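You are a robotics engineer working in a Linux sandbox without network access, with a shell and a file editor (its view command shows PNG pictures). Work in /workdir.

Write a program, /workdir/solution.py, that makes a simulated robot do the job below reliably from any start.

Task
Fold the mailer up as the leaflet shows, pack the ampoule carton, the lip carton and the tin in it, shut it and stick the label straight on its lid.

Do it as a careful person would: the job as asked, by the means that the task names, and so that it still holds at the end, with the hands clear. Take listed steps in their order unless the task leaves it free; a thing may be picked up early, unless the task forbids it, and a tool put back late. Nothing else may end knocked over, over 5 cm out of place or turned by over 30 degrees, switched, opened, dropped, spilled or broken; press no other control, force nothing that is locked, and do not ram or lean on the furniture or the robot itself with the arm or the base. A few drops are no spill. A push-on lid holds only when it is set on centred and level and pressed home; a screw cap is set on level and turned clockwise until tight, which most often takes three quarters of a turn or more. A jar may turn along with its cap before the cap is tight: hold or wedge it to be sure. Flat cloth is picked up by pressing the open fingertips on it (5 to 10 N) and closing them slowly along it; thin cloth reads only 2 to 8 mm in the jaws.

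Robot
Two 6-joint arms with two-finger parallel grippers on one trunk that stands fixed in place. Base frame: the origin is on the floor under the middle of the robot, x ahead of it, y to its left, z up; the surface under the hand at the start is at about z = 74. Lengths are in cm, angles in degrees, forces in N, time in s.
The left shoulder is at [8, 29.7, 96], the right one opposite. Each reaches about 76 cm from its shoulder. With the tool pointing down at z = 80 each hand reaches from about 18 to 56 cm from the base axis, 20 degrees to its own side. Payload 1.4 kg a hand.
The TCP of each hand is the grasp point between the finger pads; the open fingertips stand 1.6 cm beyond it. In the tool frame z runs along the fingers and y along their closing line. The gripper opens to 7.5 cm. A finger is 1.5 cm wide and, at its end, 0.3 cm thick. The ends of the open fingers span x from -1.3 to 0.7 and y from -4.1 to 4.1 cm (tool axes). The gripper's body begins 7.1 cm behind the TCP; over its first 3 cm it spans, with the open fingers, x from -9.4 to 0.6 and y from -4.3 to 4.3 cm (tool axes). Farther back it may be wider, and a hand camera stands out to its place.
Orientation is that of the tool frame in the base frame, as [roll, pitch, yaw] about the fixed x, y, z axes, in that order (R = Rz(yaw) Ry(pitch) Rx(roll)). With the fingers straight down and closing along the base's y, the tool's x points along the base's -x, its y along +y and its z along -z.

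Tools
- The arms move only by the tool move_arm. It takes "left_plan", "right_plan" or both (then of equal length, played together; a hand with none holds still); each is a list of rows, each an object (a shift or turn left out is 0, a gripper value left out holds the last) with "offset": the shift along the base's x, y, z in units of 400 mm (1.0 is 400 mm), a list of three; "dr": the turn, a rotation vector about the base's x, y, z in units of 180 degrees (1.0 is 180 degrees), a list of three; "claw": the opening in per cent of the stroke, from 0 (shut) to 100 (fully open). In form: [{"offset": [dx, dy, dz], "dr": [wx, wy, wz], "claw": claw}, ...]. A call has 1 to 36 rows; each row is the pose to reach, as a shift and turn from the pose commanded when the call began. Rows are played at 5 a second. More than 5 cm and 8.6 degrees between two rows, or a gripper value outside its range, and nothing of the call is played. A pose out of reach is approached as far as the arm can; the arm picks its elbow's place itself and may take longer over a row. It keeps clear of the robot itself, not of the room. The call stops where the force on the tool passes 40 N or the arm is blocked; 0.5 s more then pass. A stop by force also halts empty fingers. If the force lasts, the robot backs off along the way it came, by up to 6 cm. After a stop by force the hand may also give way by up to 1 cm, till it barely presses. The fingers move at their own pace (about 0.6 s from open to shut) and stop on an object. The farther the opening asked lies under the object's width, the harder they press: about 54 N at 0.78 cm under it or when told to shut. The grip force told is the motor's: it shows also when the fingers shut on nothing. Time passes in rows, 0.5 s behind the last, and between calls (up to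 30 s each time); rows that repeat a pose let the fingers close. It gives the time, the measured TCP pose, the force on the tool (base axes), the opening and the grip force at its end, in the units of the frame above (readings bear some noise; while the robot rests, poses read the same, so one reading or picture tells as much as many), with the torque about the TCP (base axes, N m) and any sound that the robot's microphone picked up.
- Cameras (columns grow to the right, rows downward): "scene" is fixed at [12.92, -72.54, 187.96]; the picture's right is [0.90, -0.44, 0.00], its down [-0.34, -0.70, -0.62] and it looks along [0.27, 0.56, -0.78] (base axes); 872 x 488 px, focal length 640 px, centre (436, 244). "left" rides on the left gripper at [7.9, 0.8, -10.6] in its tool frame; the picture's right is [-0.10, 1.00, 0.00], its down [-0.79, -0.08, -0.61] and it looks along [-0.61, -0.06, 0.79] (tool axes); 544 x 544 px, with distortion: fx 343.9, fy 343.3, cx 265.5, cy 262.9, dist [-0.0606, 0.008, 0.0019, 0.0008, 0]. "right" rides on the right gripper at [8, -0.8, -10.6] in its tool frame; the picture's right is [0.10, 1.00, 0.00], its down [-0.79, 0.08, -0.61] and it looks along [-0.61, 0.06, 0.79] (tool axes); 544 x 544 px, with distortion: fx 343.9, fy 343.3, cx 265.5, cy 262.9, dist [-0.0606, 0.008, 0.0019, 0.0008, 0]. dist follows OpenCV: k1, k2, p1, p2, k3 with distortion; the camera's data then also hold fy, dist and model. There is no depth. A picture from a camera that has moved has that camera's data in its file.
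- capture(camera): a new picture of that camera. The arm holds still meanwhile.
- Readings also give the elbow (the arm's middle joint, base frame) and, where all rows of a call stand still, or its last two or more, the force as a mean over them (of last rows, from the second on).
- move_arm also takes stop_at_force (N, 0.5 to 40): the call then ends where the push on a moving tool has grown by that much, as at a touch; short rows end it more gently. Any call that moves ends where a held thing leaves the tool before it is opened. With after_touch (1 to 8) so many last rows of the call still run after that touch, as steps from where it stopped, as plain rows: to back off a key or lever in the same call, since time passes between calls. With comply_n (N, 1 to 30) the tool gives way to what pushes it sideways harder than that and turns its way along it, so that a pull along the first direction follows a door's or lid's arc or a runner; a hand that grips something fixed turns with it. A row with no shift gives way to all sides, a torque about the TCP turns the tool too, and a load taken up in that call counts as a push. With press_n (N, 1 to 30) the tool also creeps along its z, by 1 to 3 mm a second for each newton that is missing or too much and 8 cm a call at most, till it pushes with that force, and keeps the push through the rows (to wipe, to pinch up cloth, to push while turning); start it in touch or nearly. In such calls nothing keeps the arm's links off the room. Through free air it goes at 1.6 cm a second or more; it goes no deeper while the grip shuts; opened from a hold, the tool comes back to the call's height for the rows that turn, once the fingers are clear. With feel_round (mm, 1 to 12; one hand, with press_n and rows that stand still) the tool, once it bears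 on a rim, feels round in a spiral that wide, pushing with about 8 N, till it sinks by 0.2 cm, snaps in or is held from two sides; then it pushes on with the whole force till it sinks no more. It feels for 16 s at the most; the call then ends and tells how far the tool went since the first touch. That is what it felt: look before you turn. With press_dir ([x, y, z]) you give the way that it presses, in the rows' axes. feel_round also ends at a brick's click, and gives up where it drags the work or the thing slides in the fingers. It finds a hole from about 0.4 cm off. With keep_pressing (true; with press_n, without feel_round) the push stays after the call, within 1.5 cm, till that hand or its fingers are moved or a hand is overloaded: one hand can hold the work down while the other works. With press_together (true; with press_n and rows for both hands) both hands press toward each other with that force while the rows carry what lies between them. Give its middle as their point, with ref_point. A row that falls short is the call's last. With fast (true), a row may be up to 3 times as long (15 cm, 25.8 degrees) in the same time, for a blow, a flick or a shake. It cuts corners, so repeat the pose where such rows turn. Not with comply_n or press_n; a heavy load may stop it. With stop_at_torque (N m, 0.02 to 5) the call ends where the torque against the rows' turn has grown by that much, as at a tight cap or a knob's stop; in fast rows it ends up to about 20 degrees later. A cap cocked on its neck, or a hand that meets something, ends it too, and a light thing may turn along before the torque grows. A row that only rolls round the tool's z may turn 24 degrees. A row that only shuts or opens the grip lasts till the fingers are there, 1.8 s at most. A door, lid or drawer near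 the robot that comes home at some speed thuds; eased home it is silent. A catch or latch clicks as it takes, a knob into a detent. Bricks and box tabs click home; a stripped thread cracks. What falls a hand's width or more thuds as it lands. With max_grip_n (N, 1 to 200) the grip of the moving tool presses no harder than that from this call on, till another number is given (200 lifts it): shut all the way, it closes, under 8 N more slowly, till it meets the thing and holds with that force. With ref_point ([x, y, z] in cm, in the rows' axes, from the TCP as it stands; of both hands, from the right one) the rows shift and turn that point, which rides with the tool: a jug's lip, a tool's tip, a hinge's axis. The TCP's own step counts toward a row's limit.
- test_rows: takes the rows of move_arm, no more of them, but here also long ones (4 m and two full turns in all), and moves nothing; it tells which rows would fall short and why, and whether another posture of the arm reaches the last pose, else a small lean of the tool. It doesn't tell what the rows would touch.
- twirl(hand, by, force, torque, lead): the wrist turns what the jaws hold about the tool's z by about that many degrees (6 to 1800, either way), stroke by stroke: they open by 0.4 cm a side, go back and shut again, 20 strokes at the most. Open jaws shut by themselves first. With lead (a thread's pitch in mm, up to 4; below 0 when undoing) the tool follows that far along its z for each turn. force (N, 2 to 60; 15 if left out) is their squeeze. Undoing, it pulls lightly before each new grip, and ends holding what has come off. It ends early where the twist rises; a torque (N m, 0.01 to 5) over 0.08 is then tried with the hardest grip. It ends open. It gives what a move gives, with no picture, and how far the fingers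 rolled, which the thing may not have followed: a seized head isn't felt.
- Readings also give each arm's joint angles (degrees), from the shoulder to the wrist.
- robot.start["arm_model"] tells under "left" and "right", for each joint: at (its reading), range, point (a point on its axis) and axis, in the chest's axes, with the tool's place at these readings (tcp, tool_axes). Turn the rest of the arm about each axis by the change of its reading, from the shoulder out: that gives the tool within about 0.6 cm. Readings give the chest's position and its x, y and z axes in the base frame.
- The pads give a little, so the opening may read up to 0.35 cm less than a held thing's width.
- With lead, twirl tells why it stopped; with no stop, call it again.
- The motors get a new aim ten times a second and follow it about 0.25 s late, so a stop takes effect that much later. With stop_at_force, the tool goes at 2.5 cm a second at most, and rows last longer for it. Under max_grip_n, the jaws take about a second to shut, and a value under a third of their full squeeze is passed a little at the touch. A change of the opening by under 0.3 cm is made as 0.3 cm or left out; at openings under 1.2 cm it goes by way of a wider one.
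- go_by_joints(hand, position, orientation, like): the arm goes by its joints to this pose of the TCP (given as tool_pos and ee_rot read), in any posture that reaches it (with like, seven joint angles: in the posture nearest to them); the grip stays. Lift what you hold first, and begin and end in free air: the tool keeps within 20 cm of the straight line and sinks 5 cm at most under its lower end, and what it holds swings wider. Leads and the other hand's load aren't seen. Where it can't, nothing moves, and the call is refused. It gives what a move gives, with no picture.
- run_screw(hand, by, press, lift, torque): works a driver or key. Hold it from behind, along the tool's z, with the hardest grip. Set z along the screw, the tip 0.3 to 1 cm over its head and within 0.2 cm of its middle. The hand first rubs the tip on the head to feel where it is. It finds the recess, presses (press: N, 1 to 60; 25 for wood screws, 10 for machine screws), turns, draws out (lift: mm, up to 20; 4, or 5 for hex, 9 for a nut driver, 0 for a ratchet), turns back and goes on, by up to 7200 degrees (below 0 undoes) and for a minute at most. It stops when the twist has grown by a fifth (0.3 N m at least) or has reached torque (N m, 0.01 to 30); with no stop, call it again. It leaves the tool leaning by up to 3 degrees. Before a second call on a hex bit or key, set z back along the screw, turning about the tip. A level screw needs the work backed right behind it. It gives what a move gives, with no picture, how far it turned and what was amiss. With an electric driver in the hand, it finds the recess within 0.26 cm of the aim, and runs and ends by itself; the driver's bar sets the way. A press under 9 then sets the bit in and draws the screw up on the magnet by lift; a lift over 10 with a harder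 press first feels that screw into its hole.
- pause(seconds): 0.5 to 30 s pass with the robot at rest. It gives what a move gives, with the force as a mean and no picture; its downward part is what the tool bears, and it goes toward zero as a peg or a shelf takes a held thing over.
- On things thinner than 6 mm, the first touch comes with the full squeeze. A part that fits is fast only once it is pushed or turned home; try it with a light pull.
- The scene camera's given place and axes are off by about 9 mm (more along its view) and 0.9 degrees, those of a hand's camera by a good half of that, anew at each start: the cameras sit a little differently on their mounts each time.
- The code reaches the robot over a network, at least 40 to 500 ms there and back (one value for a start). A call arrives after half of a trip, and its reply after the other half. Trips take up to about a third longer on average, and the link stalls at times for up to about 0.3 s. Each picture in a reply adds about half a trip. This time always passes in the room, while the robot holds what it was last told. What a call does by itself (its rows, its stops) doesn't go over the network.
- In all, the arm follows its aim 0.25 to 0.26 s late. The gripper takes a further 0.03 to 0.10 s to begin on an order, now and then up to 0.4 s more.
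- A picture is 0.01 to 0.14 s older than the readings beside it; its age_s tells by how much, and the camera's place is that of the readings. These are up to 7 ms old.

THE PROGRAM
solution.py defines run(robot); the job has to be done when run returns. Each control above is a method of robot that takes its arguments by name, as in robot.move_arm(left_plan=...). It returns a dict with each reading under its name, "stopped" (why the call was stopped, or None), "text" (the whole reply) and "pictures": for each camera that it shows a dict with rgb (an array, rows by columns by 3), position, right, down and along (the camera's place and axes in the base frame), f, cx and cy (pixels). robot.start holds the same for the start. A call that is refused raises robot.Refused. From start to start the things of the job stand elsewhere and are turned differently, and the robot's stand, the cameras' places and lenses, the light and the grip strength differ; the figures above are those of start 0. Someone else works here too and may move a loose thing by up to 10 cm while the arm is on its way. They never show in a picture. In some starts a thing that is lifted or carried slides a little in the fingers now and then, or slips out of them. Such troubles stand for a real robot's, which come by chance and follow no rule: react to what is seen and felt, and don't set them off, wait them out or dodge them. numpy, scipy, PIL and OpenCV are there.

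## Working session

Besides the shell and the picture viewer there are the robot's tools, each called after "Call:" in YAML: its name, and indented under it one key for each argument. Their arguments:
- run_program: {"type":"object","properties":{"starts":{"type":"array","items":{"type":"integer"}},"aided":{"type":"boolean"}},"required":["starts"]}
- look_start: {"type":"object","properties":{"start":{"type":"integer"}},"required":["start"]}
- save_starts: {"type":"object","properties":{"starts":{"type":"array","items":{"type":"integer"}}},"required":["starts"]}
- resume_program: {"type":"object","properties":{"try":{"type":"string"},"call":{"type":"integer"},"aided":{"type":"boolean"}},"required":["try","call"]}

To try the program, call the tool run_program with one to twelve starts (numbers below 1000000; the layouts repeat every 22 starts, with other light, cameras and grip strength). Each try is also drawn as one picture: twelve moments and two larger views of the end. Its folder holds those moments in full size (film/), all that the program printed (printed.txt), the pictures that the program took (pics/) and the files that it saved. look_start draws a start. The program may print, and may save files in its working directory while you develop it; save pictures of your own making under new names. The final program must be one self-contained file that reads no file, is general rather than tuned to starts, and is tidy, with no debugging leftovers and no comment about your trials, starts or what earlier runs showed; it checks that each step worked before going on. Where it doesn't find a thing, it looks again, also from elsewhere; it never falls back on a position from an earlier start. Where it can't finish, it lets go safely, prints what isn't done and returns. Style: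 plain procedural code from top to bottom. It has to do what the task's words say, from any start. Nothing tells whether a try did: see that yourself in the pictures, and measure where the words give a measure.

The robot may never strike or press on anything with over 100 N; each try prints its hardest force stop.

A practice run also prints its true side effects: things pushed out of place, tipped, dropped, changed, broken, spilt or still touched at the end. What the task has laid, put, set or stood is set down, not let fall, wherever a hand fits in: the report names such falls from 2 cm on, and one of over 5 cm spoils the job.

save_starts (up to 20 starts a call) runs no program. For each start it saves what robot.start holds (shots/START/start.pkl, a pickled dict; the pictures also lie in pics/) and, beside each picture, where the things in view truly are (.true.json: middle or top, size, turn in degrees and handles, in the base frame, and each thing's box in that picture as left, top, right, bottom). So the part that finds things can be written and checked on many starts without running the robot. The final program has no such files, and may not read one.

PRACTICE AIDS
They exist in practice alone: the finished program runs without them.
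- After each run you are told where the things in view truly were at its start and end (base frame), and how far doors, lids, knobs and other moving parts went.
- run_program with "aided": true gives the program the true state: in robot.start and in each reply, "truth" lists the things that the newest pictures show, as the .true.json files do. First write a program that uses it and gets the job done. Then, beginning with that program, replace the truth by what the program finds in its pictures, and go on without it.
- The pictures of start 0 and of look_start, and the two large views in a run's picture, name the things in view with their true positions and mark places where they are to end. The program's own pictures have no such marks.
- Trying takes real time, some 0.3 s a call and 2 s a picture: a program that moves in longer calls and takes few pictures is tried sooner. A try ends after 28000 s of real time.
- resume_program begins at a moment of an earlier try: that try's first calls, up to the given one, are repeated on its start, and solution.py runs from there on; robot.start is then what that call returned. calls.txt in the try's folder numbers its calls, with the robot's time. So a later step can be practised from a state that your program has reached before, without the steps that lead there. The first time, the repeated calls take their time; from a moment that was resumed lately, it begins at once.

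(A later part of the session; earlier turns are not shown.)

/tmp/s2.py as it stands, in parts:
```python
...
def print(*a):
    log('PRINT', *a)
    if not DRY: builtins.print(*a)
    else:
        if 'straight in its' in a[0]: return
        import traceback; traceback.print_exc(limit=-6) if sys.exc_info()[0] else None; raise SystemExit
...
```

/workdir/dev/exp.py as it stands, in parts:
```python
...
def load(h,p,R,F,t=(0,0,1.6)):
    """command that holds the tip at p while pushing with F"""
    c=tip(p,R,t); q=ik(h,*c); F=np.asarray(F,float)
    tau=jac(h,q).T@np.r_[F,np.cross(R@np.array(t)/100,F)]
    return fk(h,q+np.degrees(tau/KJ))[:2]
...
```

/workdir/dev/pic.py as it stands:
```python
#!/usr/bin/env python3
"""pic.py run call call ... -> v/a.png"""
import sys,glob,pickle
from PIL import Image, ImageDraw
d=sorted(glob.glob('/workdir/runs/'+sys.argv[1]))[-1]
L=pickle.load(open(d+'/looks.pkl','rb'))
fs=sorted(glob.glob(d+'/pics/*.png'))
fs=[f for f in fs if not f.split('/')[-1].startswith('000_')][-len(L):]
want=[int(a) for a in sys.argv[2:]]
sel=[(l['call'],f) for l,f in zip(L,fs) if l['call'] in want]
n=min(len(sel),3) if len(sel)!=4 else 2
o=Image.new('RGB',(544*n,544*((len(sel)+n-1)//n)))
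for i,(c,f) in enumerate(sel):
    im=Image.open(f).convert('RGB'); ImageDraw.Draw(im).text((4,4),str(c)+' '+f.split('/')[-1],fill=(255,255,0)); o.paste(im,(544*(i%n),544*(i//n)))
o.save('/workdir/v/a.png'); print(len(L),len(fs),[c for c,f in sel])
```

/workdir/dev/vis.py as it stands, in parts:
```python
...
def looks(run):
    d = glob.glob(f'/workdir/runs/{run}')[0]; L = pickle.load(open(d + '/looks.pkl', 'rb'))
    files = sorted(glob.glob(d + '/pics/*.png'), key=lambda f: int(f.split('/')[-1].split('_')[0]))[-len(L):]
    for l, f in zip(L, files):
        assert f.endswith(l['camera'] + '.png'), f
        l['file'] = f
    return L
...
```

```bash
cd /workdir; for k in 8 10 2 11 14 15 12; do echo "#### $k"; grep -E 'roll_side|click|build_(left|right)_wall t' runs/078_start$k/log.txt | sed -E 's/ (lbe|lfe|rbe|rfe):[0-9]+//g; s/\(the readings.*//' | cut -c1-150 | head -30; done
```

```text
#### 8
== 307_build_left_wall t=527.3
#370 roll_side l tip 23.1 3.2 0.8 err 0.8 -0.0 0.2 F 5 3 -2 g0.0 | 36.9,-0.3,-100 t0 bw:88 liw:11 lwT:12
#371 roll_side l tip 9.5 4.7 3.9 err -0.2 1.5 1.9 F -1 2 1 g1.63 | 36.9,-0.4,-101 t0 liw:86 low:90 lwT:81
#372 roll_side l tip 9.8 4.7 3.9 err -0.2 1.5 1.9 F -3 5 0 g0.86 | 36.9,-0.5,-101 t0 liw:109 low:90 lwT:71
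#373 roll_side l tip 9.5 4.4 3.8 err -0.2 1.2 1.8 F 2 -0 2 g1.41 | 36.9,-0.5,-100 t0 liw:100 low:89 lwT:72
#374 roll_side l tip 9.8 4.5 3.8 err -0.2 1.3 1.8 F -2 3 -0 g0.86 | 36.9,-0.5,-100 t0 liw:110 low:90 lwT:70
#375 roll_side l tip 10.1 3.8 2.8 err 0.2 0.6 1.4 F 3 -7 30 g0.86 | 36.9,-0.5,-101 t0 liw:110 low:90 lwT:70
#376 roll_side l tip 10.1 4.0 2.9 err 0.1 0.8 1.5 F 2 -8 30 g0.86 | 36.9,-0.5,-101 t0 liw:110 low:90 lwT:70
#378 roll_side l tip 9.8 3.1 1.2 err 0.1 -0.1 -0.2 F 3 -7 29 g1.38 | 36.8,-0.3,-102 t0 liw:105 low:90 lwT:70
#379 roll_side l tip 10.2 2.9 1.0 err 0.2 -0.3 -0.4 F 3 -6 34 g1.18 | 36.8,-0.3,-102 t0 liw:108 low:90 lwT:69
#380 roll_side l tip 10.3 2.9 1.0 err 0.3 -0.3 -0.4 F 2 -5 32 g0.86 | 36.8,-0.3,-102 t0 liw:110 low:90 lwT:70
#381 roll_side l tip 9.9 2.9 1.0 err 0.2 -0.3 -0.4 F 3 -6 34 g1.28 | 36.8,-0.3,-102 t0 liw:109 low:90 lwT:70
#382 roll_side l tip 10.0 3.7 1.8 err 0.0 0.5 0.4 F 1 -3 11 g0.86 | 36.8,-0.3,-102 t0 liw:110 low:90 lwT:70
#383 roll_side l tip 9.9 2.9 1.0 err 0.2 -0.3 -0.4 F 3 -6 35 g1.44 | 36.9,-0.3,-102 t0 liw:109 low:90 lwT:70
#384 roll_side l tip 9.6 3.7 1.9 err -0.1 0.5 0.5 F -0 1 6 g1.41 | 36.9,-0.3,-102 t0 liw:109 low:90 lwT:70
PRINT Trying again, as the tabs of the left wall did not click home.
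== 401_build_right_wall t=693.0
== 438_build_right_wall t=771.9
#### 10
== 253_build_left_wall t=426.0
#303 roll_side l tip 23.5 3.4 0.3 err 1.2 0.2 -0.3 F 6 3 -2 g0.0 | 38.5,1.6,-112 t0 bw:88 liw:10 lwT:6
#304 roll_side l tip 9.7 4.7 3.1 err 0.0 1.5 1.1 F -1 2 3 g1.52 | 38.5,1.5,-112 t0 liw:102 low:89 lwT:70
#305 roll_side l tip 9.9 4.7 3.1 err -0.1 1.5 1.1 F -1 1 3 g0.84 | 38.5,1.5,-112 t0 liw:111 low:90 lwT:69
#306 roll_side l tip 9.5 4.5 3.0 err -0.2 1.3 1.0 F -0 -1 2 g1.4 | 38.4,1.5,-112 t0 liw:108 low:90 lwT:66
#307 roll_side l tip 9.9 4.5 3.0 err -0.1 1.3 1.0 F 0 1 3 g0.84 | 38.4,1.5,-112 t0 liw:113 low:90 lwT:67
#308 roll_side l tip 9.9 3.7 1.8 err -0.1 0.5 0.4 F -1 -5 27 g0.84 | 38.4,1.5,-112 t0 liw:113 low:90 lwT:67
#309 roll_side l tip 9.9 3.8 1.9 err -0.1 0.6 0.5 F -2 -7 27 g0.84 | 38.4,1.5,-112 t0 liw:113 low:90 lwT:67
#310 roll_side l tip 9.8 3.3 1.3 err 0.0 0.1 -0.1 F 2 -4 26 g1.52 | 38.4,1.5,-112 t0 liw:109 low:90 lwT:69
#311 roll_side l tip 9.8 3.2 1.3 err -0.1 0.0 -0.1 F -0 -2 25 g1.04 | 38.4,1.5,-112 t0 liw:109 low:90 lwT:69
#312 roll_side l tip 9.9 3.2 1.3 err -0.1 0.0 -0.1 F -2 -3 24 g0.88 | 38.4,1.5,-112 t0 liw:110 low:90 lwT:70
#313 roll_side l tip 9.7 3.3 1.2 err 0.0 0.1 -0.2 F 1 -3 26 g1.36 | 38.4,1.5,-112 t0 liw:109 low:90 lwT:70
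#314 roll_side l tip 9.9 3.9 1.9 err -0.1 0.7 0.5 F -0 -3 6 g0.84 | 38.4,1.5,-112 t0 liw:112 low:90 lwT:68
#315 roll_side l tip 9.4 3.2 1.2 err -0.3 -0.0 -0.2 F 1 -1 26 g1.6 | 38.4,1.5,-112 t0 liw:100 low:90 lwT:72
#316 roll_side l tip 9.6 3.9 1.9 err -0.2 0.7 0.5 F 1 -1 7 g1.52 | 38.4,1.5,-112 t0 liw:103 low:90 lwT:71
PRINT Trying again, as the tabs of the left wall did not click home.
#### 2
== 205_build_left_wall t=307.0
#267 roll_side l tip 22.3 3.2 0.2 err -0.0 0.0 -0.4 F 4 -2 3 g0.0 | 36.8,-10.9,-91 t0 bw:88 liw:20 lwT:5
#268 roll_side l tip 9.1 4.5 3.7 err -0.6 1.3 1.7 F -0 -0 3 g1.73 | 36.7,-11.2,-91 t0 liw:86 low:90 lwT:81
#269 roll_side l tip 9.3 4.6 3.7 err -0.6 1.4 1.7 F -3 1 2 g0.85 | 36.8,-11.3,-91 t0 liw:111 low:90 lwT:69
#270 roll_side l tip 9.1 4.3 3.5 err -0.7 1.1 1.5 F 5 -3 4 g1.4 | 36.8,-11.4,-91 t0 liw:101 low:89 lwT:73
#272 roll_side l tip 9.3 4.2 3.4 err -0.7 1.0 1.4 F -2 0 2 g0.92 | 36.8,-11.4,-91 t0 liw:110 low:90 lwT:70
   TEXT  ['heard: click, click'] [-0.3, 0.9, 20.9] [-2.0, -2.4, 13.2]
#273 roll_side l tip 9.8 3.7 1.6 err -0.2 0.5 0.2 F 1 -0 21 g0.94 | 36.8,-11.3,-91 t0 liw:95 low:90 lwT:85
#274 roll_side l tip 9.4 3.8 2.1 err -0.3 0.6 0.7 F 2 -0 1 g1.33 | 36.8,-11.3,-91 t0 liw:94 low:90 lwT:85
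== 281_build_right_wall t=435.1
#344 roll_side r tip 22.5 3.2 0.6 err 0.2 -0.0 -0.0 F 2 2 0 g0.0 | 38.8,6.0,-90 t0 fw:88 liw:97 low:90 lwT:83 riw:14 rwT:10
#345 roll_side r tip 9.2 4.7 4.1 err -0.5 1.5 2.1 F -0 1 4 g1.67 | 39.0,6.2,-89 t0 liw:97 low:90 lwT:83 riw:84 row:90 rwT:82
#346 roll_side r tip 9.5 4.8 4.1 err -0.4 1.6 2.1 F 2 -0 4 g0.86 | 39.0,6.2,-89 t0 liw:97 low:90 lwT:83 riw:110 row:90 rwT:70
#347 roll_side r tip 9.7 3.9 3.0 err -0.1 0.7 1.0 F 3 -3 4 g1.39 | 39.0,6.2,-89 t0 liw:97 low:90 lwT:83 riw:110 row:90 rwT:69
#349 roll_side r tip 9.8 3.7 2.8 err -0.2 0.5 0.8 F -2 1 -2 g0.92 | 39.1,6.1,-89 t0 liw:97 low:90 lwT:83 riw:110 row:90 rwT:70
#350 roll_side r tip 10.2 2.8 1.3 err 0.2 -0.4 -0.1 F 2 -2 26 g1.06 | 39.1,6.1,-89 t0 liw:97 low:90 lwT:83 riw:110 row:90 rwT:69
#351 roll_side r tip 10.2 2.8 1.3 err 0.2 -0.4 -0.1 F 2 -3 26 g0.86 | 39.1,6.1,-89 t0 liw:97 low:90 lwT:83 riw:110 row:90 rwT:70
#352 roll_side r tip 9.9 2.9 1.4 err 0.2 -0.3 0.0 F 4 -4 26 g1.39 | 39.1,6.1,-89 t0 liw:97 low:90 lwT:83 riw:109 row:90 rwT:69
#353 roll_side r tip 10.4 2.6 1.1 err 0.4 -0.6 -0.3 F 1 -1 28 g1.12 | 39.1,6.1,-89 t0 liw:97 low:90 lwT:83 riw:110 row:90 rwT:69
#354 roll_side r tip 10.4 2.6 1.1 err 0.4 -0.6 -0.3 F -1 -1 28 g0.86 | 39.1,6.1,-89 t0 liw:97 low:90 lwT:83 riw:112 row:90 rwT:68
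#355 roll_side r tip 10.0 2.8 1.2 err 0.3 -0.4 -0.2 F 4 -3 27 g1.46 | 39.1,6.1,-89 t0 liw:97 low:90 lwT:83 riw:108 row:90 rwT:70
#356 roll_side r tip 9.9 3.3 2.0 err -0.1 0.1 0.6 F 0 -1 10 g0.85 | 39.1,6.1,-89 t0 liw:97 low:90 lwT:83 riw:111 row:90 rwT:69
#357 roll_side r tip 10.1 2.7 1.1 err 0.4 -0.5 -0.3 F 0 -1 27 g1.46 | 39.1,6.1,-89 t0 liw:97 low:90 lwT:83 riw:109 row:90 rwT:70
#358 roll_side r tip 9.7 3.4 2.1 err -0.0 0.2 0.7 F 0 -2 7 g1.46 | 39.1,6.1,-89 t0 liw:97 low:90 lwT:83 riw:109 row:90 rwT:70
PRINT Trying again, as the tabs of the right wall did not click home.
#### 11
== 180_build_left_wall t=290.3
#231 roll_side l tip 23.6 3.4 0.4 err 1.2 0.2 -0.3 F 7 3 -2 g0.0 | 38.2,-1.9,-112 t0 bw:87 liw:10 lwT:6
#232 roll_side l tip 9.5 4.9 3.4 err -0.1 1.7 1.4 F -2 2 2 g1.7 | 38.3,-1.9,-113 t0 liw:88 low:90 lwT:80
#233 roll_side l tip 9.9 4.9 3.5 err -0.1 1.7 1.5 F -1 1 1 g0.85 | 38.3,-1.9,-113 t0 liw:109 low:90 lwT:71
#234 roll_side l tip 9.5 4.6 3.3 err -0.2 1.4 1.3 F 1 1 2 g1.38 | 38.3,-1.9,-113 t0 liw:104 low:90 lwT:69
#235 roll_side l tip 9.9 4.7 3.3 err -0.1 1.5 1.3 F -1 1 1 g0.92 | 38.2,-2.0,-113 t0 liw:109 low:90 lwT:71
   TEXT  ['heard: click, click'] [1.7, -1.9, 17.0] [-1.8, -1.1, 11.8]
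#236 roll_side l tip 9.7 3.6 1.1 err -0.3 0.4 -0.3 F -1 2 17 g0.92 | 38.2,-2.0,-113 t0 liw:99 low:90 lwT:82
#237 roll_side l tip 9.7 3.9 1.9 err -0.1 0.7 0.5 F -1 4 -0 g1.31 | 38.2,-2.0,-113 t0 liw:97 low:90 lwT:82
== 244_build_right_wall t=407.1
#308 roll_side r tip 22.3 3.1 0.4 err 0.0 -0.1 -0.3 F 2 -2 1 g0.0 | 36.5,12.2,-89 t0 fw:88 liw:99 low:90 lwT:81 riw:17 rwT:6
#309 roll_side r tip 9.3 4.6 4.1 err -0.4 1.4 2.1 F -1 0 3 g1.77 | 36.6,12.3,-89 t0 liw:100 low:90 lwT:81 riw:77 row:89 rwT:88
#310 roll_side r tip 9.3 4.7 4.1 err -0.6 1.5 2.1 F -0 1 4 g1.52 | 36.6,12.3,-89 t0 liw:100 low:90 lwT:81 riw:91 row:90 rwT:78
#311 roll_side r tip 9.3 4.6 4.1 err -0.5 1.4 2.1 F 5 -3 6 g1.56 | 36.6,12.3,-89 t0 liw:100 low:90 lwT:81 riw:91 row:90 rwT:78
#312 roll_side r tip 9.4 4.7 4.1 err -0.5 1.5 2.1 F -1 -0 3 g1.4 | 36.6,12.3,-89 t0 liw:100 low:90 lwT:81 riw:96 row:90 rwT:74
#313 roll_side r tip 10.0 4.4 3.3 err -0.0 1.2 1.9 F 6 -7 30 g1.38 | 36.6,12.3,-89 t0 liw:100 low:90 lwT:81 riw:97 row:90 rwT:74
#314 roll_side r tip 10.0 4.4 3.3 err 0.0 1.2 1.9 F 6 -7 29 g1.22 | 36.6,12.3,-89 t0 liw:100 low:90 lwT:81 riw:102 row:90 rwT:71
   TEXT stopped in row 1 (right hand): the held thing left the tool; the commanded pose is now the measured one ['heard: click, click'] [0.3, 1.0, 0.8
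#316 roll_side r tip 9.9 4.0 1.9 err 0.2 0.8 0.5 F 3 -2 24 g1.38 | 36.7,12.2,-89 t0 liw:100 low:90 lwT:81 riw:90 row:90 rwT:89
#317 roll_side r tip 9.6 4.3 2.3 err -0.1 1.1 0.9 F -4 2 4 g1.38 | 36.7,12.2,-89 t0 liw:100 low:90 lwT:81 riw:90 row:90 rwT:89
#### 14
== 164_build_left_wall t=251.4
#232 roll_side l tip 22.5 3.3 0.7 err 0.1 0.1 0.0 F 2 0 0 g0.0 | 38.1,-11.9,-102 t0 bw:87 liw:17 lwT:10
#233 roll_side l tip 9.3 4.9 4.3 err -0.4 1.7 2.3 F -2 2 -0 g1.65 | 38.2,-12.1,-103 t0 liw:84 low:90 lwT:82
#234 roll_side l tip 9.6 5.0 4.3 err -0.4 1.8 2.3 F -3 2 2 g0.87 | 38.3,-12.1,-103 t0 liw:108 low:90 lwT:72
#235 roll_side l tip 9.3 4.7 4.0 err -0.5 1.5 2.0 F 4 -2 4 g1.41 | 38.3,-12.2,-103 t0 liw:100 low:90 lwT:72
#236 roll_side l tip 9.5 4.7 4.0 err -0.4 1.5 2.0 F -1 1 3 g0.97 | 38.3,-12.2,-103 t0 liw:110 low:90 lwT:69
   TEXT stopped in row 6 (left hand): the held thing left the tool; the commanded pose is now the measured one ['heard: click, click'] [-0.1, -0.8, 1.
#238 roll_side l tip 9.4 3.3 1.0 err -0.5 0.1 -0.4 F 1 -3 23 g0.94 | 38.3,-12.3,-103 t0 liw:96 low:90 lwT:84
#239 roll_side l tip 9.2 3.9 1.9 err -0.6 0.7 0.5 F -1 2 4 g1.34 | 38.3,-12.3,-103 t0 liw:92 low:90 lwT:87
== 246_build_right_wall t=387.9
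#296 roll_side r tip 22.6 3.5 0.8 err 0.3 0.3 0.2 F 2 3 -2 g0.0 | 40.8,1.6,-90 t0 fw:88 liw:94 low:90 lwT:86 riw:11 row:2 rwT:14
#297 roll_side r tip 9.5 4.8 4.0 err -0.2 1.6 2.0 F 2 -2 2 g1.69 | 40.8,1.8,-90 t0 liw:94 low:90 lwT:86 riw:85 row:90 rwT:82
#298 roll_side r tip 9.9 4.9 3.9 err -0.1 1.7 1.9 F -1 2 2 g0.85 | 40.9,1.9,-90 t0 liw:94 low:90 lwT:86 riw:107 row:90 rwT:73
#299 roll_side r tip 9.8 3.9 3.0 err 0.1 0.7 1.0 F 3 -2 2 g1.39 | 40.9,1.9,-90 t0 liw:94 low:90 lwT:86 riw:109 row:90 rwT:69
#302 roll_side r tip 10.0 4.0 3.0 err 0.0 0.8 1.0 F -2 3 -0 g0.92 | 40.9,1.8,-90 t0 liw:94 low:90 lwT:86 riw:110 row:90 rwT:70
   TEXT  ['heard: click, click'] [-3.5, 1.0, 14.0] [-2.2, -0.5, 26.5]
#303 roll_side r tip 10.3 3.3 1.4 err 0.3 0.1 -0.0 F 0 -2 26 g0.94 | 40.9,1.8,-90 t0 liw:94 low:90 lwT:86 riw:90 row:90 rwT:90
#304 roll_side r tip 9.7 3.7 2.0 err 0.0 0.5 0.6 F 0 1 4 g1.34 | 40.9,1.8,-90 t0 liw:94 low:90 lwT:86 riw:89 row:90 rwT:90
#### 15
== 173_build_left_wall t=277.1
#222 roll_side l tip 22.9 3.4 0.6 err 0.5 0.2 -0.0 F 3 2 -2 g0.0 | 38.6,-2.1,-102 t0 bw:89 liw:13 lwT:8
#223 roll_side l tip 9.3 4.9 3.8 err -0.4 1.7 1.8 F -0 2 2 g1.7 | 38.7,-2.2,-103 t0 liw:84 low:90 lwT:82
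#224 roll_side l tip 9.5 4.9 3.9 err -0.4 1.7 1.9 F -3 3 3 g0.86 | 38.7,-2.3,-102 t1 liw:109 low:90 lwT:71
#225 roll_side l tip 9.6 3.9 2.9 err -0.1 0.7 0.9 F 2 -1 2 g1.39 | 38.7,-2.3,-102 t0 liw:109 low:90 lwT:69
#227 roll_side l tip 10.0 3.4 2.5 err 0.0 0.2 0.5 F -1 1 -1 g0.88 | 38.5,-2.1,-101 t0 liw:104 low:90 lwT:77
   TEXT  ['heard: click, click'] [-3.6, -2.0, 25.6] [0.7, -1.6, 13.5]
#228 roll_side l tip 10.0 2.4 1.0 err 0.0 -0.8 -0.4 F -3 -3 26 g0.94 | 38.5,-2.1,-101 t0 liw:90 low:90 lwT:90
#229 roll_side l tip 9.8 3.2 1.8 err 0.1 -0.0 0.4 F -1 -0 3 g1.34 | 38.5,-2.1,-101 t0 liw:89 low:90 lwT:90
== 236_build_right_wall t=398.7
#288 roll_side r tip 22.7 3.2 0.6 err 0.4 0.0 -0.0 F 3 -2 3 g0.0 | 40.1,11.2,-90 t0 fw:88 liw:92 low:90 lwT:89 riw:14 rwT:9
#289 roll_side r tip 9.4 4.5 4.0 err -0.3 1.3 2.0 F -0 -1 2 g1.78 | 40.2,11.3,-89 t0 liw:92 low:90 lwT:89 riw:80 row:90 rwT:85
#290 roll_side r tip 9.5 4.6 4.1 err -0.5 1.4 2.1 F 1 -0 2 g1.32 | 40.3,11.4,-89 t0 liw:92 low:90 lwT:89 riw:98 row:90 rwT:73
#291 roll_side r tip 9.3 4.4 3.8 err -0.4 1.2 1.8 F 4 -3 4 g1.55 | 40.3,11.4,-89 t0 liw:92 low:90 lwT:89 riw:94 row:90 rwT:76
#292 roll_side r tip 9.5 4.4 3.9 err -0.4 1.2 1.9 F 3 -2 3 g1.07 | 40.3,11.4,-89 t0 liw:92 low:90 lwT:89 riw:107 row:90 rwT:69
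#293 roll_side r tip 9.8 3.9 2.0 err -0.1 0.7 0.6 F -1 -1 20 g1.05 | 40.3,11.4,-89 t0 liw:92 low:90 lwT:89 riw:109 row:90 rwT:69
#294 roll_side r tip 9.9 3.9 1.8 err -0.1 0.7 0.4 F -1 -0 20 g0.86 | 40.3,11.4,-89 t0 liw:92 low:90 lwT:89 riw:106 row:90 rwT:74
   TEXT  ['heard: click, click'] [1.1, -1.1, 10.5] [0.2, -0.4, 19.0]
#295 roll_side r tip 9.7 3.8 1.6 err -0.1 0.6 0.2 F 0 0 19 g1.26 | 40.3,11.4,-89 t0 liw:92 low:90 lwT:89 riw:89 row:90 rwT:90
#296 roll_side r tip 9.6 4.2 2.3 err -0.2 1.0 0.9 F -0 0 2 g1.26 | 40.3,11.4,-89 t0 liw:92 low:90 lwT:89 riw:89 row:90 rwT:90
#### 12
== 165_build_left_wall t=252.4
#230 roll_side l tip 22.4 2.8 0.3 err 0.1 -0.4 -0.4 F 2 -2 3 g0.0 | 40.2,-6.7,-91 t0 bw:88 liw:15 lwT:8
#231 roll_side l tip 9.2 4.7 3.6 err -0.5 1.5 1.6 F -1 1 3 g1.7 | 40.2,-6.8,-92 t0 liw:87 low:90 lwT:80
#232 roll_side l tip 9.5 4.6 3.6 err -0.5 1.4 1.6 F -4 3 1 g0.86 | 40.2,-6.9,-92 t0 liw:106 low:90 lwT:74
#233 roll_side l tip 9.5 3.8 2.9 err -0.2 0.6 0.9 F 2 0 1 g1.39 | 40.2,-6.9,-92 t0 liw:106 low:90 lwT:74
#234 roll_side l tip 9.6 3.8 2.7 err -0.4 0.6 0.7 F -1 -1 -1 g0.9 | 40.2,-6.9,-92 t0 liw:106 low:90 lwT:75
   TEXT  ['heard: click, click'] [-2.2, 0.4, 25.0] [0.6, -0.2, 9.3]
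#235 roll_side l tip 9.9 2.6 1.1 err -0.0 -0.6 -0.3 F 0 -2 25 g0.89 | 40.2,-6.9,-92 t0 liw:91 low:90 lwT:89
#236 roll_side l tip 9.5 3.1 1.7 err -0.2 -0.1 0.3 F 2 -2 3 g1.37 | 40.2,-6.9,-92 t0 liw:90 low:90 lwT:89
== 243_build_right_wall t=389.3
#294 roll_side r tip 22.5 3.3 0.6 err 0.2 0.1 -0.0 F 3 4 -4 g0.0 | 40.5,-4.3,-90 t0 bw:88 fw:88 liw:92 low:90 lwT:88 riw:18 rwT:8
#295 roll_side r tip 9.4 4.6 3.3 err -0.3 1.4 1.3 F -1 2 0 g1.79 | 40.6,-4.2,-90 t0 liw:92 low:90 lwT:88 riw:82 row:90 rwT:84
#296 roll_side r tip 9.7 4.6 3.4 err -0.3 1.4 1.4 F -1 2 -0 g0.85 | 40.6,-4.2,-89 t0 liw:92 low:90 lwT:88 riw:110 row:90 rwT:70
#297 roll_side r tip 9.4 4.5 3.3 err -0.3 1.3 1.3 F 4 -0 1 g1.43 | 40.6,-4.2,-89 t0 liw:92 low:90 lwT:88 riw:99 row:89 rwT:73
#298 roll_side r tip 9.7 4.5 3.3 err -0.3 1.3 1.3 F -1 2 1 g0.98 | 40.6,-4.2,-89 t0 liw:92 low:90 lwT:88 riw:110 row:90 rwT:69
   TEXT stopped in row 6 (right hand): the held thing left the tool; the commanded pose is now the measured one ['heard: click, click'] [-0.2, -1.1, -
#300 roll_side r tip 10.0 3.2 0.8 err -0.0 0.0 -0.6 F 1 -2 25 g0.95 | 40.7,-4.3,-90 t0 liw:92 low:90 lwT:88 riw:90 row:90 rwT:90
#301 roll_side r tip 9.5 3.7 1.6 err -0.2 0.5 0.2 F 1 2 2 g1.34 | 40.7,-4.3,-90 t0 liw:92 low:90 lwT:88 riw:89 row:90 rwT:90
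```

```bash
cd /workdir; echo "### 12"; awk '/^== .*take_good/{c++} c>=1' runs/078_start12/log.txt | grep -vE 'true_up' | sed -E 's/ (lbe|lfe|rbe|rfe|liw|low|lwT|riw|row|rwT):[0-9]+//g; s/\(the readings.*//' | cut -c1-200 | head -24; echo "### 6"; awk '/^== .*take_good/{c++} c>=1' runs/078_start6/log.txt | grep -vE 'true_up| cap ' | sed -E 's/ (lbe|lfe|rbe|rfe|liw|low|lwT|riw|row|rwT):[0-9]+//g; s/\(the readings.*//' | cut -c1-220 | head -50
```

```text
### 12
== 332_take_good_ampoule_carton t=543.1
  plan ampoule carton ('left', (25, 0), 180, 0) take 0.0 lay [ 6.91  0.   12.  ]
#336 cap l 39.1,2.7,-90 t0
   sight ampoule carton 1 (array([ 58.16,  39.52, 177.19]), 0.4) (array([ 58.2,  39.4, -93. ]), 75.2) in -31.0
#337 take_good l tip 36.8 19.2 2.9 err 0.1 -0.1 -0.2 F 0 0 2 g7.16 | 39.1,2.7,-90 t0
#338 take_good l tip 36.8 19.3 0.7 err 0.1 0.1 -0.2 F 1 0 1 g7.16 | 39.1,2.7,-90 t0
#339 take_good l tip 36.9 19.4 0.5 err 0.2 0.1 -0.4 F 1 3 2 g5.16 | 39.1,2.7,-90 t0
#340 take_good l tip 36.9 19.0 8.8 err 0.2 -0.3 -0.6 F -0 -1 -3 g5.16 | 39.1,2.7,-90 t0
== 340_lay_good_left_ampoule_carton t=559.1
#342 cap l 39.1,2.7,-90 t0 bw:89 fw:89
   fit l BAD sh 0.07 st 0.03 n117 cam 0.0 0.0 M 39.9 3.3 -87 (d 0.8 0.6 3.4)
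PRINT Trying again, as the mailer is not as expected.
#343 back_off l tip 0.2 -0.4 9.6 err -0.0 0.2 0.1 F -1 0 0 g5.15 | 39.1,2.7,-90 t0 bw:89 fw:89
#343 back_off r tip 30.0 -7.5 20.3 err 0.0 0.1 -0.0 F -0 -0 -0 g7.46 | 39.1,2.7,-90 t0 bw:89 fw:89
#344 back_off l tip 0.4 -0.6 18.3 err 0.2 -0.0 -0.2 F -1 1 -3 g5.15 | 39.1,2.7,-90 t0 bw:89 fw:89
#347 cap l 39.1,2.7,-90 t0
#348 cap r 39.1,2.7,-90 t0
#351 cap l 39.1,2.7,-90 t0
#352 cap r 39.1,2.7,-90 t0
#355 cap l 39.1,2.7,-90 t0
#356 cap r 39.1,2.7,-90 t0
   fit r ok sh 0.73 st 0.00 n686 cam 0.0 0.0 M 38.8 3.0 -90 (d -0.3 0.3 0.1)
   fit l ok sh 0.69 st 0.00 n618 cam 0.1 0.1 M 38.8 2.8 -90 (d -0.3 0.1 -0.1)
   fit r ok sh 0.71 st 0.02 n362 cam 0.0 0.0 M 38.9 2.8 -90 (d -0.2 0.1 0.0)
### 6
== 351_take_good_ampoule_carton t=606.0
  plan ampoule carton ('left', (35, 0), 180, 0) take 0.4 lay [ 6.81  0.   12.  ]
   sight ampoule carton 1 (array([65.96, 18.85,  4.58]), 0.4) (array([ 66.1,  19.4, -86. ]), 75.2) in -27.5
#355 take_good l tip 18.8 27.3 3.1 err -0.1 -0.1 -0.1 F 1 -5 1 g7.16 | 38.6,0.2,-91 t0
#356 take_good l tip 18.8 27.3 0.9 err -0.1 -0.1 -0.1 F -0 0 2 g7.16 | 38.6,0.2,-91 t0
#357 take_good l tip 18.9 27.2 0.6 err -0.0 -0.2 -0.4 F 1 -6 3 g5.15 | 38.6,0.2,-91 t0
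   TEXT stopped in row 6 (left hand): the held thing left the tool; the commanded pose is now the measured one [] [11.6, -3.8, 0.9] [0.4, -0.2, 0.2]
#358 take_good l tip 18.8 27.4 9.3 err -0.0 -0.0 -0.1 F -4 12 1 g3.25 | 38.6,0.2,-91 t0
PRINT Trying again, as a hand was stopped on its way.
#359 back_off l tip 18.9 27.2 9.2 err 0.0 -0.2 -0.2 F 4 -14 -2 g0.0 | 38.6,0.2,-91 t0
#359 back_off r tip 27.0 -7.6 20.2 err -0.0 -0.0 -0.0 F 0 0 -1 g7.5 | 38.6,0.2,-91 t0
#360 back_off l tip 18.6 24.5 18.1 err 0.0 -0.1 -0.3 F 0 2 -1 g0.0 | 38.6,0.2,-91 t0
   fit r ok sh 0.73 st 0.01 n791 cam 0.0 0.1 M 38.4 -0.0 -90 (d -0.2 -0.2 0.7)
   fit l ok sh 0.66 st 0.01 n603 cam 0.1 0.1 M 38.4 -0.2 -90 (d -0.2 -0.4 0.5)
   fit r ok sh 0.67 st 0.01 n449 cam 0.0 0.0 M 38.5 -0.2 -90 (d -0.1 -0.4 0.6)
   fit r ok sh 0.74 st 0.01 n266 cam 0.0 0.1 M 38.5 -0.3 -90 (d -0.1 -0.5 0.6)
   fit l ok sh 0.82 st 0.02 n252 cam 0.0 0.1 M 38.6 -0.2 -91 (d 0.0 -0.4 0.4)
   label False [  55.63  -48.89 -179.07] [ 56.7 -49.5 -88. ]
== 372_lay_good_left_ampoule_carton t=645.7
   fit l ok sh 0.76 st 0.00 n332 cam 0.0 0.0 M 38.5 -0.4 -91 (d -0.1 -0.6 0.4)
#375 lay_good l tip 0.1 0.4 2.2 err 0.1 -0.1 -0.4 F -3 1 2 g0.0 | 38.6,0.2,-91 t0 bw:89 fw:89
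#376 lay_good l tip 0.6 -0.1 0.5 err 0.6 -0.9 -0.8 F 0 -2 5 g0.0 | 38.6,0.2,-91 t0 bw:89 fw:89
#377 lay_good l tip 0.1 1.7 1.3 err 0.1 1.0 0.0 F 1 -1 3 g5.98 | 38.1,-0.1,-91 t0 bw:88 fw:89 l:-3
#378 lay_good l tip 0.1 -0.6 10.4 err 0.1 -0.1 -0.3 F 2 1 -2 g6.01 | 38.0,0.0,-91 t0 bw:89 fw:89
   fit l ok sh 0.42 st 0.00 n233 cam 0.0 0.0 M 38.3 -0.7 -92 (d 0.3 -0.7 -0.7)
   sight ampoule carton 1 None (array([ 65.4,  19.2, -84. ]), 75.2) 
PRINT Trying again, as the ampoule carton is not seen to lie well in the box.
#380 back_off l tip 0.6 -0.3 10.3 err 0.1 0.0 -0.1 F -0 2 0 g7.5 | 38.0,0.0,-91 t0 bw:89 fw:89
#380 back_off r tip 14.2 -1.8 21.8 err 0.0 0.0 0.0 F 2 -0 -1 g7.5 | 38.0,0.0,-91 t0 bw:89 fw:89
#381 back_off l tip 6.2 -2.2 18.3 err 0.0 -0.0 -0.1 F -0 -1 -2 g7.5 | 38.0,0.0,-91 t0
   fit r ok sh 0.73 st 0.01 n774 cam 0.0 0.1 M 37.9 -0.3 -91 (d -0.1 -0.3 0.4)
   fit l ok sh 0.67 st 0.01 n684 cam 0.1 0.2 M 37.9 -0.5 -91 (d -0.1 -0.5 0.2)
   fit r ok sh 0.71 st 0.01 n444 cam 0.0 0.1 M 37.9 -0.5 -91 (d -0.1 -0.5 0.3)
   fit l ok sh 0.69 st 0.02 n393 cam 0.0 0.1 M 38.0 -0.5 -91 (d -0.0 -0.5 0.3)
   fit r ok sh 0.75 st 0.01 n268 cam 0.0 0.1 M 38.0 -0.6 -91 (d -0.0 -0.6 0.1)
   fit l ok sh 0.61 st 0.01 n182 cam 0.1 0.2 M 38.1 -0.4 -91 (d 0.1 -0.4 0.2)
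   label False [  55.63  -48.89 -179.07] [ 56.7 -49.5 -88. ]
   sight ampoule carton 6 (array([ 64.72,  18.18, 186.93]), 0.4) (array([ 65.4,  19.2, -84. ]), 75.2) in -26.5
== 393_take_good_ampoule_carton t=683.5
  plan ampoule carton ('left', (45, 0), 180, 0) take 0.0 lay [ 6.56  0.   12.  ]
   sight ampoule carton 1 (array([65.27, 18.92,  5.85]), 0.4) (array([ 65.4,  19.2, -84. ]), 75.2) in -27.1
#397 take_good l tip 19.8 26.7 2.9 err 0.1 -0.2 -0.4 F -0 -5 3 g7.19 | 38.0,0.0,-91 t0
#398 take_good l tip 19.8 26.8 0.8 err 0.1 -0.2 -0.3 F -1 -0 2 g7.19 | 38.0,0.0,-91 t0
#399 take_good l tip 19.8 26.8 0.6 err 0.1 -0.1 -0.4 F 1 -0 2 g5.15 | 38.0,0.0,-91 t0
   TEXT stopped in row 6 (left hand): the held thing left the tool; the commanded pose is now the measured one [] [-6.6, 0.9, 0.0] [0.3, 0.2, 1.0]
#400 take_good l tip 19.7 26.9 9.1 err 0.0 -0.0 -0.5 F 1 -7 0 g3.22 | 38.0,0.0,-91 t0
PRINT Trying again, as a hand was stopped on its way.
#401 back_off l tip 19.7 26.9 9.1 err -0.1 -0.0 0.0 F -1 1 -1 g0.09 | 38.0,0.0,-91 t0
#401 back_off r tip 26.7 -6.5 20.1 err 0.0 0.0 0.0 F -1 -1 -0 g7.5 | 38.0,0.0,-91 t0
#402 back_off l tip 19.6 26.9 17.8 err -0.1 0.0 -0.2 F -1 1 -2 g0.09 | 38.0,0.0,-91 t0
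```

```bash
cd /workdir; ls runs/078_start6 runs/078_start6/film | head -60; grep -nE '^ *(35[5-9]|39[7-9]|400|401)\b' runs/078_start6/calls.txt | cut -c1-400; cat runs/078_start6/printed.txt | tail
```

```text
runs/078_start6:
calls.txt
cp_020_fold_front_wall.pkl
cp_066_fold_front_ear_right.pkl
cp_107_fold_front_ear_left.pkl
cp_136_fold_back_ear_right.pkl
cp_164_fold_back_ear_left.pkl
cp_192_build_left_wall.pkl
cp_264_build_right_wall.pkl
cp_351_take_good_ampoule_carton.pkl
cp_372_lay_good_left_ampoule_carton.pkl
cp_393_take_good_ampoule_carton.pkl
cp_414_lay_good_left_ampoule_carton.pkl
film
film.png
log.txt
looks.pkl
pics
printed.txt
solution.py

runs/078_start6/film:
00_0s.png
01_31s.png
02_76s.png
03_102s.png
04_132s.png
05_186s.png
06_231s.png
07_331s.png
08_412s.png
09_509s.png
10_698s.png
11_753s.png
355:355 616.4 s move_arm
356:356 617.8 s move_arm
357:357 620.9 s move_arm
358:358 623.1 s move_arm
359:359 624.7 s move_arm
397:397 699.9 s move_arm
398:398 701.3 s move_arm
399:399 704.1 s move_arm
400:400 706.3 s move_arm
401:401 707.7 s move_arm
Trying again, as a hand was stopped on its way.
Trying again, as the ampoule carton is not seen to lie well in the box.
Trying again, as a hand was stopped on its way.
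Stopped, as the ampoule carton is not seen to lie well in the box. Not done: packing, shutting the lid, sticking the label on.
```

```bash
cd /workdir; grep -l 'left the tool' runs/07[2-8]*/log.txt | while read f; do grep -A1 'left the tool' $f | grep -E 'take_good|lay_good|travel|label' | sed "s|^|$f |" | cut -c1-170; done; for k in 14 15 7; do echo "### $k"; awk '/^== .*take_good_lip/{c++} c>=1' runs/078_start$k/log.txt | grep -vE 'true_up| cap ' | sed -E 's/ (lbe|lfe|rbe|rfe|liw|low|lwT|riw|row|rwT):[0-9]+//g; s/\(the readings.*//' | cut -c1-180 | awk '/take_good_tin/{exit} {print}' | head -30; done
```

```text
runs/078_start6/log.txt #358 take_good l tip 18.8 27.4 9.3 err -0.0 -0.0 -0.1 F -4 12 1 g3.25 | 38.6,0.2,-91 t0 lbe:90 lwT:82 rbe:90 rfe:90 riw:91 row:90 rwT:89
runs/078_start6/log.txt #400 take_good l tip 19.7 26.9 9.1 err 0.0 -0.0 -0.5 F 1 -7 0 g3.22 | 38.0,0.0,-91 t0 lbe:90 lwT:82 rbe:90 rfe:90 riw:91 row:90 rwT:89
### 14
== 349_take_good_lip_carton t=569.5
  plan lip carton ('left', (35, 0), 0, 0) take 0.0 lay [ 5.96  0.   12.  ]
  TRAVEL left arrive room 0.6 margin 32 cloud 0.6 ball 54 row 0/17 at [-2.  6. 20.] table 12.6 beam 7.7 arm 14.2
   sight lip carton 1 (array([31.24, 22.58, 91.88]), 0.4) (array([ 31.5,  23.5, -88. ]), 75.2) in -20.4
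#354 take_good l tip 24.6 -7.3 3.1 err -0.1 -0.2 -0.1 F 1 -0 2 g6.33 | 38.3,-1.2,-90 t0
#355 take_good l tip 24.7 -7.3 0.8 err 0.0 -0.2 -0.2 F -0 2 3 g6.33 | 38.3,-1.2,-90 t0
#356 take_good l tip 24.7 -7.2 0.8 err 0.0 -0.2 -0.2 F 0 1 2 g4.54 | 38.3,-1.2,-90 t0
#357 take_good l tip 24.7 -7.0 9.5 err -0.0 0.1 0.0 F 0 0 -2 g4.54 | 38.3,-1.2,-90 t0
== 357_lay_good_left_lip_carton t=586.7
   fit l ok sh 0.46 st 0.02 n370 cam 0.0 0.1 M 38.6 -1.9 -90 (d 0.3 -0.7 0.5)
#361 lay_good l tip 0.2 0.6 4.2 err 0.2 0.1 -0.0 F -1 -0 1 g4.54 | 38.3,-1.2,-90 t0 bw:89 fw:89
#362 lay_good l tip 0.7 0.1 2.5 err 0.7 -0.6 -0.4 F -1 -0 4 g4.54 | 38.3,-1.2,-90 t0 bw:89 fw:89
#363 lay_good l tip 0.7 0.1 2.5 err 0.7 -0.6 -0.4 F 1 -2 2 g5.45 | 38.3,-1.2,-90 t0 bw:90 fw:89
#364 lay_good l tip -0.2 0.0 11.2 err -0.2 0.3 0.5 F -0 0 -3 g5.45 | 38.3,-1.2,-90 t0 bw:90 fw:89
   fit l ok sh 0.65 st 0.00 n343 cam 0.0 0.0 M 38.2 -2.1 -90 (d -0.1 -0.9 0.2)
   sight lip carton 1 None (array([ 39.1,  -0.3, -88. ]), 76.7) 
PRINT Trying again, as the lip carton is not seen to lie well in the box.
#366 back_off l tip 0.1 0.7 11.3 err 0.0 0.2 0.1 F 1 -1 0 g7.24 | 38.3,-1.2,-90 t0 bw:90 fw:89
#366 back_off r tip 24.9 -7.3 20.4 err -0.0 0.0 -0.0 F -0 2 0 g7.46 | 38.3,-1.2,-90 t0 bw:90 fw:89
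#367 back_off l tip 5.8 -0.9 19.8 err -0.1 0.5 0.7 F -2 0 -3 g7.24 | 38.3,-1.2,-90 t0 bw:90 fw:89
   fit r ok sh 0.64 st 0.02 n972 cam 0.0 0.0 M 38.1 -1.6 -90 (d -0.2 -0.4 0.5)
   fit l ok sh 0.60 st 0.01 n788 cam 0.1 0.2 M 38.1 -1.8 -90 (d -0.2 -0.6 0.3)
   fit r ok sh 0.75 st 0.01 n469 cam 0.0 0.1 M 38.1 -1.7 -90 (d -0.2 -0.5 0.4)
   fit l ok sh 0.72 st 0.01 n397 cam 0.0 0.1 M 38.0 -1.7 -90 (d -0.3 -0.5 0.3)
   fit r ok sh 0.71 st 0.00 n343 cam 0.0 0.1 M 38.0 -1.8 -90 (d -0.3 -0.6 0.3)
   fit l ok sh 0.67 st 0.02 n152 cam 0.0 0.1 M 38.1 -1.7 -90 (d -0.2 -0.5 0.3)
   label True [  41.94  -47.19 -100.3 ] [  42.3  -46.7 -100. ]
   sight lip carton 6 (array([38.82, -1.33, 93.19]), 1.9000000000000001) (array([ 39.1,  -0.3, -88. ]), 76.7) in 2.6
   sight tin 6 (array([38.53, 22.52, -3.43]), 0.4) (array([ 38.8,  23.5, -90. ]), 75.2) in -18.4
### 15
== 341_take_good_lip_carton t=598.0
  plan lip carton ('left', (25, 0), 0, 0) take 0.0 lay [ 6.3  0.  12. ]
  TRAVEL left arrive room 0.8 margin 28 cloud 0.8 ball 54 row 0/34 at [-1.  6. 20.] table 14.1 beam 5.1 arm 16.3
   sight lip carton 1 (array([31.42, 33.24, 91.34]), 0.4) (array([ 31.5,  33.5, -88. ]), 75.2) in -28.8
#346 take_good l tip 33.1 -6.8 2.9 err -0.1 -0.1 -0.3 F -1 0 3 g6.32 | 38.2,0.8,-89 t0
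#347 take_good l tip 33.2 -6.8 0.6 err 0.1 -0.2 -0.3 F -2 1 3 g6.32 | 38.2,0.8,-89 t0
#348 take_good l tip 33.2 -6.8 0.6 err 0.1 -0.2 -0.3 F 0 -1 4 g4.56 | 38.2,0.8,-89 t0
#349 take_good l tip 33.2 -6.6 9.4 err 0.1 0.0 -0.0 F -1 2 -2 g4.56 | 38.2,0.8,-89 t0
== 349_lay_good_left_lip_carton t=620.6
   fit l ok sh 0.47 st 0.00 n339 cam 0.0 0.0 M 38.5 0.4 -89 (d 0.3 -0.4 -0.1)
#353 lay_good l tip -0.1 0.5 4.2 err -0.1 -0.0 0.1 F -1 0 2 g4.56 | 38.2,0.8,-89 t0 bw:89 fw:89
#354 lay_good l tip 0.4 0.0 2.5 err 0.4 -0.7 -0.3 F 1 -1 4 g4.56 | 38.2,0.8,-89 t0 bw:89 fw:89
#355 lay_good l tip 0.4 0.1 2.5 err 0.4 -0.6 -0.3 F 1 -2 2 g5.46 | 38.2,0.8,-89 t0 bw:89 fw:89
#356 lay_good l tip -0.4 -0.0 11.0 err -0.4 0.2 0.4 F -0 -0 -2 g5.46 | 38.2,0.8,-89 t0 bw:89 fw:89
   fit l ok sh 0.63 st 0.00 n329 cam 0.0 0.0 M 38.3 0.3 -89 (d 0.1 -0.5 -0.2)
   sight lip carton 1 None (array([38.6,  1.3, 91. ]), 76.7) 
PRINT Trying again, as the lip carton is not seen to lie well in the box.
#358 back_off l tip -0.3 0.2 11.0 err -0.0 0.0 0.0 F 2 -0 -0 g7.25 | 38.2,0.8,-89 t0 bw:89 fw:89
#358 back_off r tip 27.3 -8.0 20.3 err -0.0 0.0 0.0 F -0 1 0 g7.48 | 38.2,0.8,-89 t0 bw:89 fw:89
#359 back_off l tip 3.8 -1.6 20.3 err -0.3 0.2 0.5 F 0 -0 -2 g7.25 | 38.2,0.8,-89 t0 fw:89
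   fit r ok sh 0.67 st 0.00 n895 cam 0.0 0.1 M 38.3 0.6 -89 (d 0.1 -0.2 -0.1)
   fit l ok sh 0.63 st 0.01 n784 cam 0.1 0.1 M 38.3 0.4 -89 (d 0.1 -0.4 -0.2)
   fit r ok sh 0.75 st 0.01 n475 cam 0.0 0.1 M 38.2 0.4 -89 (d 0.0 -0.4 -0.1)
   fit l ok sh 0.70 st 0.01 n411 cam 0.0 0.1 M 38.2 0.4 -89 (d -0.0 -0.4 -0.2)
   fit r ok sh 0.73 st 0.00 n307 cam 0.0 0.1 M 38.2 0.4 -89 (d 0.0 -0.4 -0.2)
   fit l ok sh 0.70 st 0.01 n185 cam 0.0 0.1 M 38.2 0.4 -89 (d 0.0 -0.4 -0.1)
   label True [ 40.72 -38.46 -79.8 ] [ 41.  -38.1 -79. ]
   sight lip carton 6 (array([38.64,  1.17, 91.12]), 1.9000000000000001) (array([38.6,  1.3, 91. ]), 76.7) in 2.5
   sight tin 6 (array([ 39.08,  32.86, 141.19]), 0.4) (array([ 38.9,  33.5, -90. ]), 75.2) in -26.6
### 7
== 389_take_good_lip_carton t=677.9
  plan lip carton ('left', (25, 1.2870000000000001), 180, -7) take 28.0 lay [ 7.07  0.   12.  ]
  TRAVEL left arrive room 0.3 margin 50 cloud 0.3 ball 54 row 0/19 at [-3.  6. 20.] table 14.1 beam 5.4 arm 6.8
   sight lip carton 1 None (array([ 41.5,  38.5, -88. ]), 75.2) 
PRINT Trying again, as the lip carton is no longer where it was.
#393 back_off l tip 12.6 -0.3 9.6 err -0.0 0.1 0.3 F 2 -1 -2 g7.49 | 37.5,0.8,-89 t0 bw:90 fw:89
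#393 back_off r tip 27.5 -6.8 20.3 err 0.0 0.0 -0.0 F 0 -2 -2 g7.49 | 37.5,0.8,-89 t0 bw:90 fw:89
#394 back_off l tip 12.4 0.0 18.9 err -0.2 0.5 0.6 F -1 1 -2 g7.49 | 37.5,0.8,-89 t0 bw:90 fw:89
   fit l ok sh 0.63 st 0.00 n991 cam 0.0 0.0 M 37.5 0.6 -89 (d 0.0 -0.2 0.1)
   fit r ok sh 0.66 st 0.00 n778 cam 0.1 0.2 M 37.3 0.5 -89 (d -0.2 -0.3 -0.0)
   fit l ok sh 0.58 st 0.01 n697 cam 0.1 0.1 M 37.2 0.5 -89 (d -0.3 -0.3 -0.2)
   fit r ok sh 0.56 st 0.00 n630 cam 0.0 0.1 M 37.3 0.6 -89 (d -0.2 -0.2 -0.1)
   fit l ok sh 0.81 st 0.03 n249 cam 0.0 0.0 M 37.3 0.6 -89 (d -0.2 -0.2 -0.2)
   fit r ok sh 0.76 st 0.01 n214 cam 0.0 0.1 M 37.4 0.5 -89 (d -0.1 -0.3 -0.2)
   label True [ 51.   -35.24 -87.03] [ 51.3 -34.9 -87. ]
   sight lip carton 6 (array([41.35, 37.13, 91.76]), 0.4) (array([ 41.5,  38.5, -88. ]), 75.2) in -32.3
== 407_take_good_lip_carton t=716.5
  plan lip carton ('left', (25, 0), 0, 0) take 0.0 lay [ 6.07  0.   12.  ]
   sight lip carton 1 (array([41.25, 38.46, 91.92]), 0.4) (array([ 41.5,  38.5, -88. ]), 75.2) in -33.6
#411 take_good l tip 37.9 4.4 2.7 err -0.0 -0.1 -0.4 F 1 -2 0 g6.3 | 37.5,0.8,-89 t0
#412 take_good l tip 37.9 4.3 0.7 err 0.0 -0.1 -0.2 F -0 0 4 g6.3 | 37.5,0.8,-89 t0
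#413 take_good l tip 38.0 4.2 0.7 err 0.1 -0.2 -0.2 F 0 -0 2 g4.55 | 37.5,0.8,-89 t0
#414 take_good l tip 38.2 4.5 9.2 err 0.2 0.0 -0.2 F -1 -2 -3 g4.55 | 37.5,0.8,-89 t0
== 414_lay_good_left_lip_carton t=739.4
   fit l ok sh 0.44 st 0.00 n406 cam 0.0 0.0 M 37.7 0.6 -89 (d 0.2 -0.2 0.1)
#417 lay_good l tip 0.1 0.5 3.8 err 0.1 -0.0 -0.4 F -0 -1 2 g4.51 | 37.5,0.8,-89 t0 bw:90 fw:89
#418 lay_good l tip 0.2 0.3 2.6 err 0.2 -0.4 -0.2 F 1 -2 6 g4.55 | 37.5,0.8,-89 t0 bw:90 fw:89
#419 lay_good l tip 0.2 0.3 2.2 err 0.2 -0.4 -0.6 F 1 -2 4 g5.42 | 37.5,0.8,-89 t0 bw:90 fw:89
#420 lay_good l tip -0.0 -0.1 10.5 err -0.0 0.2 -0.1 F 1 0 -3 g5.42 | 37.5,0.8,-89 t0 bw:90 fw:89
   fit l ok sh 0.61 st 0.00 n383 cam 0.0 0.0 M 37.5 0.4 -89 (d 0.0 -0.4 -0.1)
```

```bash
cd /workdir; python3 - <<'E'
import pickle
L=pickle.load(open('runs/078_start6/looks.pkl','rb'))
for l in L:
    if 350<=l['call']<=400: 
        t=l['truth'].get('ampoule carton'); print(l['call'],l['camera'],t['centre'],t['yaw'],t.get('tilt'), t.get('size'))
print({k:(v['centre'],v.get('size')) for k,v in L[-1]['truth'].items() if 'now' not in v})
E
python3 dev/pic.py 078_start6 354 396
```

```text
351 right [66.1, 19.4, 75.2] -86.0 0 [5.2, 11.5, 1.6]
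354 left [66.1, 19.4, 75.2] -86.0 0 [5.2, 11.5, 1.6]
363 left [65.4, 19.2, 75.2] -84.0 0 [5.2, 11.5, 1.6]
364 right [65.4, 19.2, 75.2] -84.0 0 [5.2, 11.5, 1.6]
367 left [65.4, 19.2, 75.2] -84.0 0 [5.2, 11.5, 1.6]
368 right [65.4, 19.2, 75.2] -84.0 0 [5.2, 11.5, 1.6]
371 left [65.4, 19.2, 75.2] -84.0 0 [5.2, 11.5, 1.6]
372 right [65.4, 19.2, 75.2] -84.0 0 [5.2, 11.5, 1.6]
374 left [65.4, 19.2, 75.2] -84.0 0 [5.2, 11.5, 1.6]
379 left [65.4, 19.2, 75.2] -84.0 0 [5.2, 11.5, 1.6]
384 left [65.4, 19.2, 75.2] -84.0 0 [5.2, 11.5, 1.6]
385 right [65.4, 19.2, 75.2] -84.0 0 [5.2, 11.5, 1.6]
388 left [65.4, 19.2, 75.2] -84.0 0 [5.2, 11.5, 1.6]
389 right [65.4, 19.2, 75.2] -84.0 0 [5.2, 11.5, 1.6]
392 left [65.4, 19.2, 75.2] -84.0 0 [5.2, 11.5, 1.6]
393 right [65.4, 19.2, 75.2] -84.0 0 [5.2, 11.5, 1.6]
396 left [65.4, 19.2, 75.2] -84.0 0 [5.2, 11.5, 1.6]
106 106 [354, 396]Traceback (most recent call last):
  File "<stdin>", line 6, in <module>
KeyError: 'centre'
```

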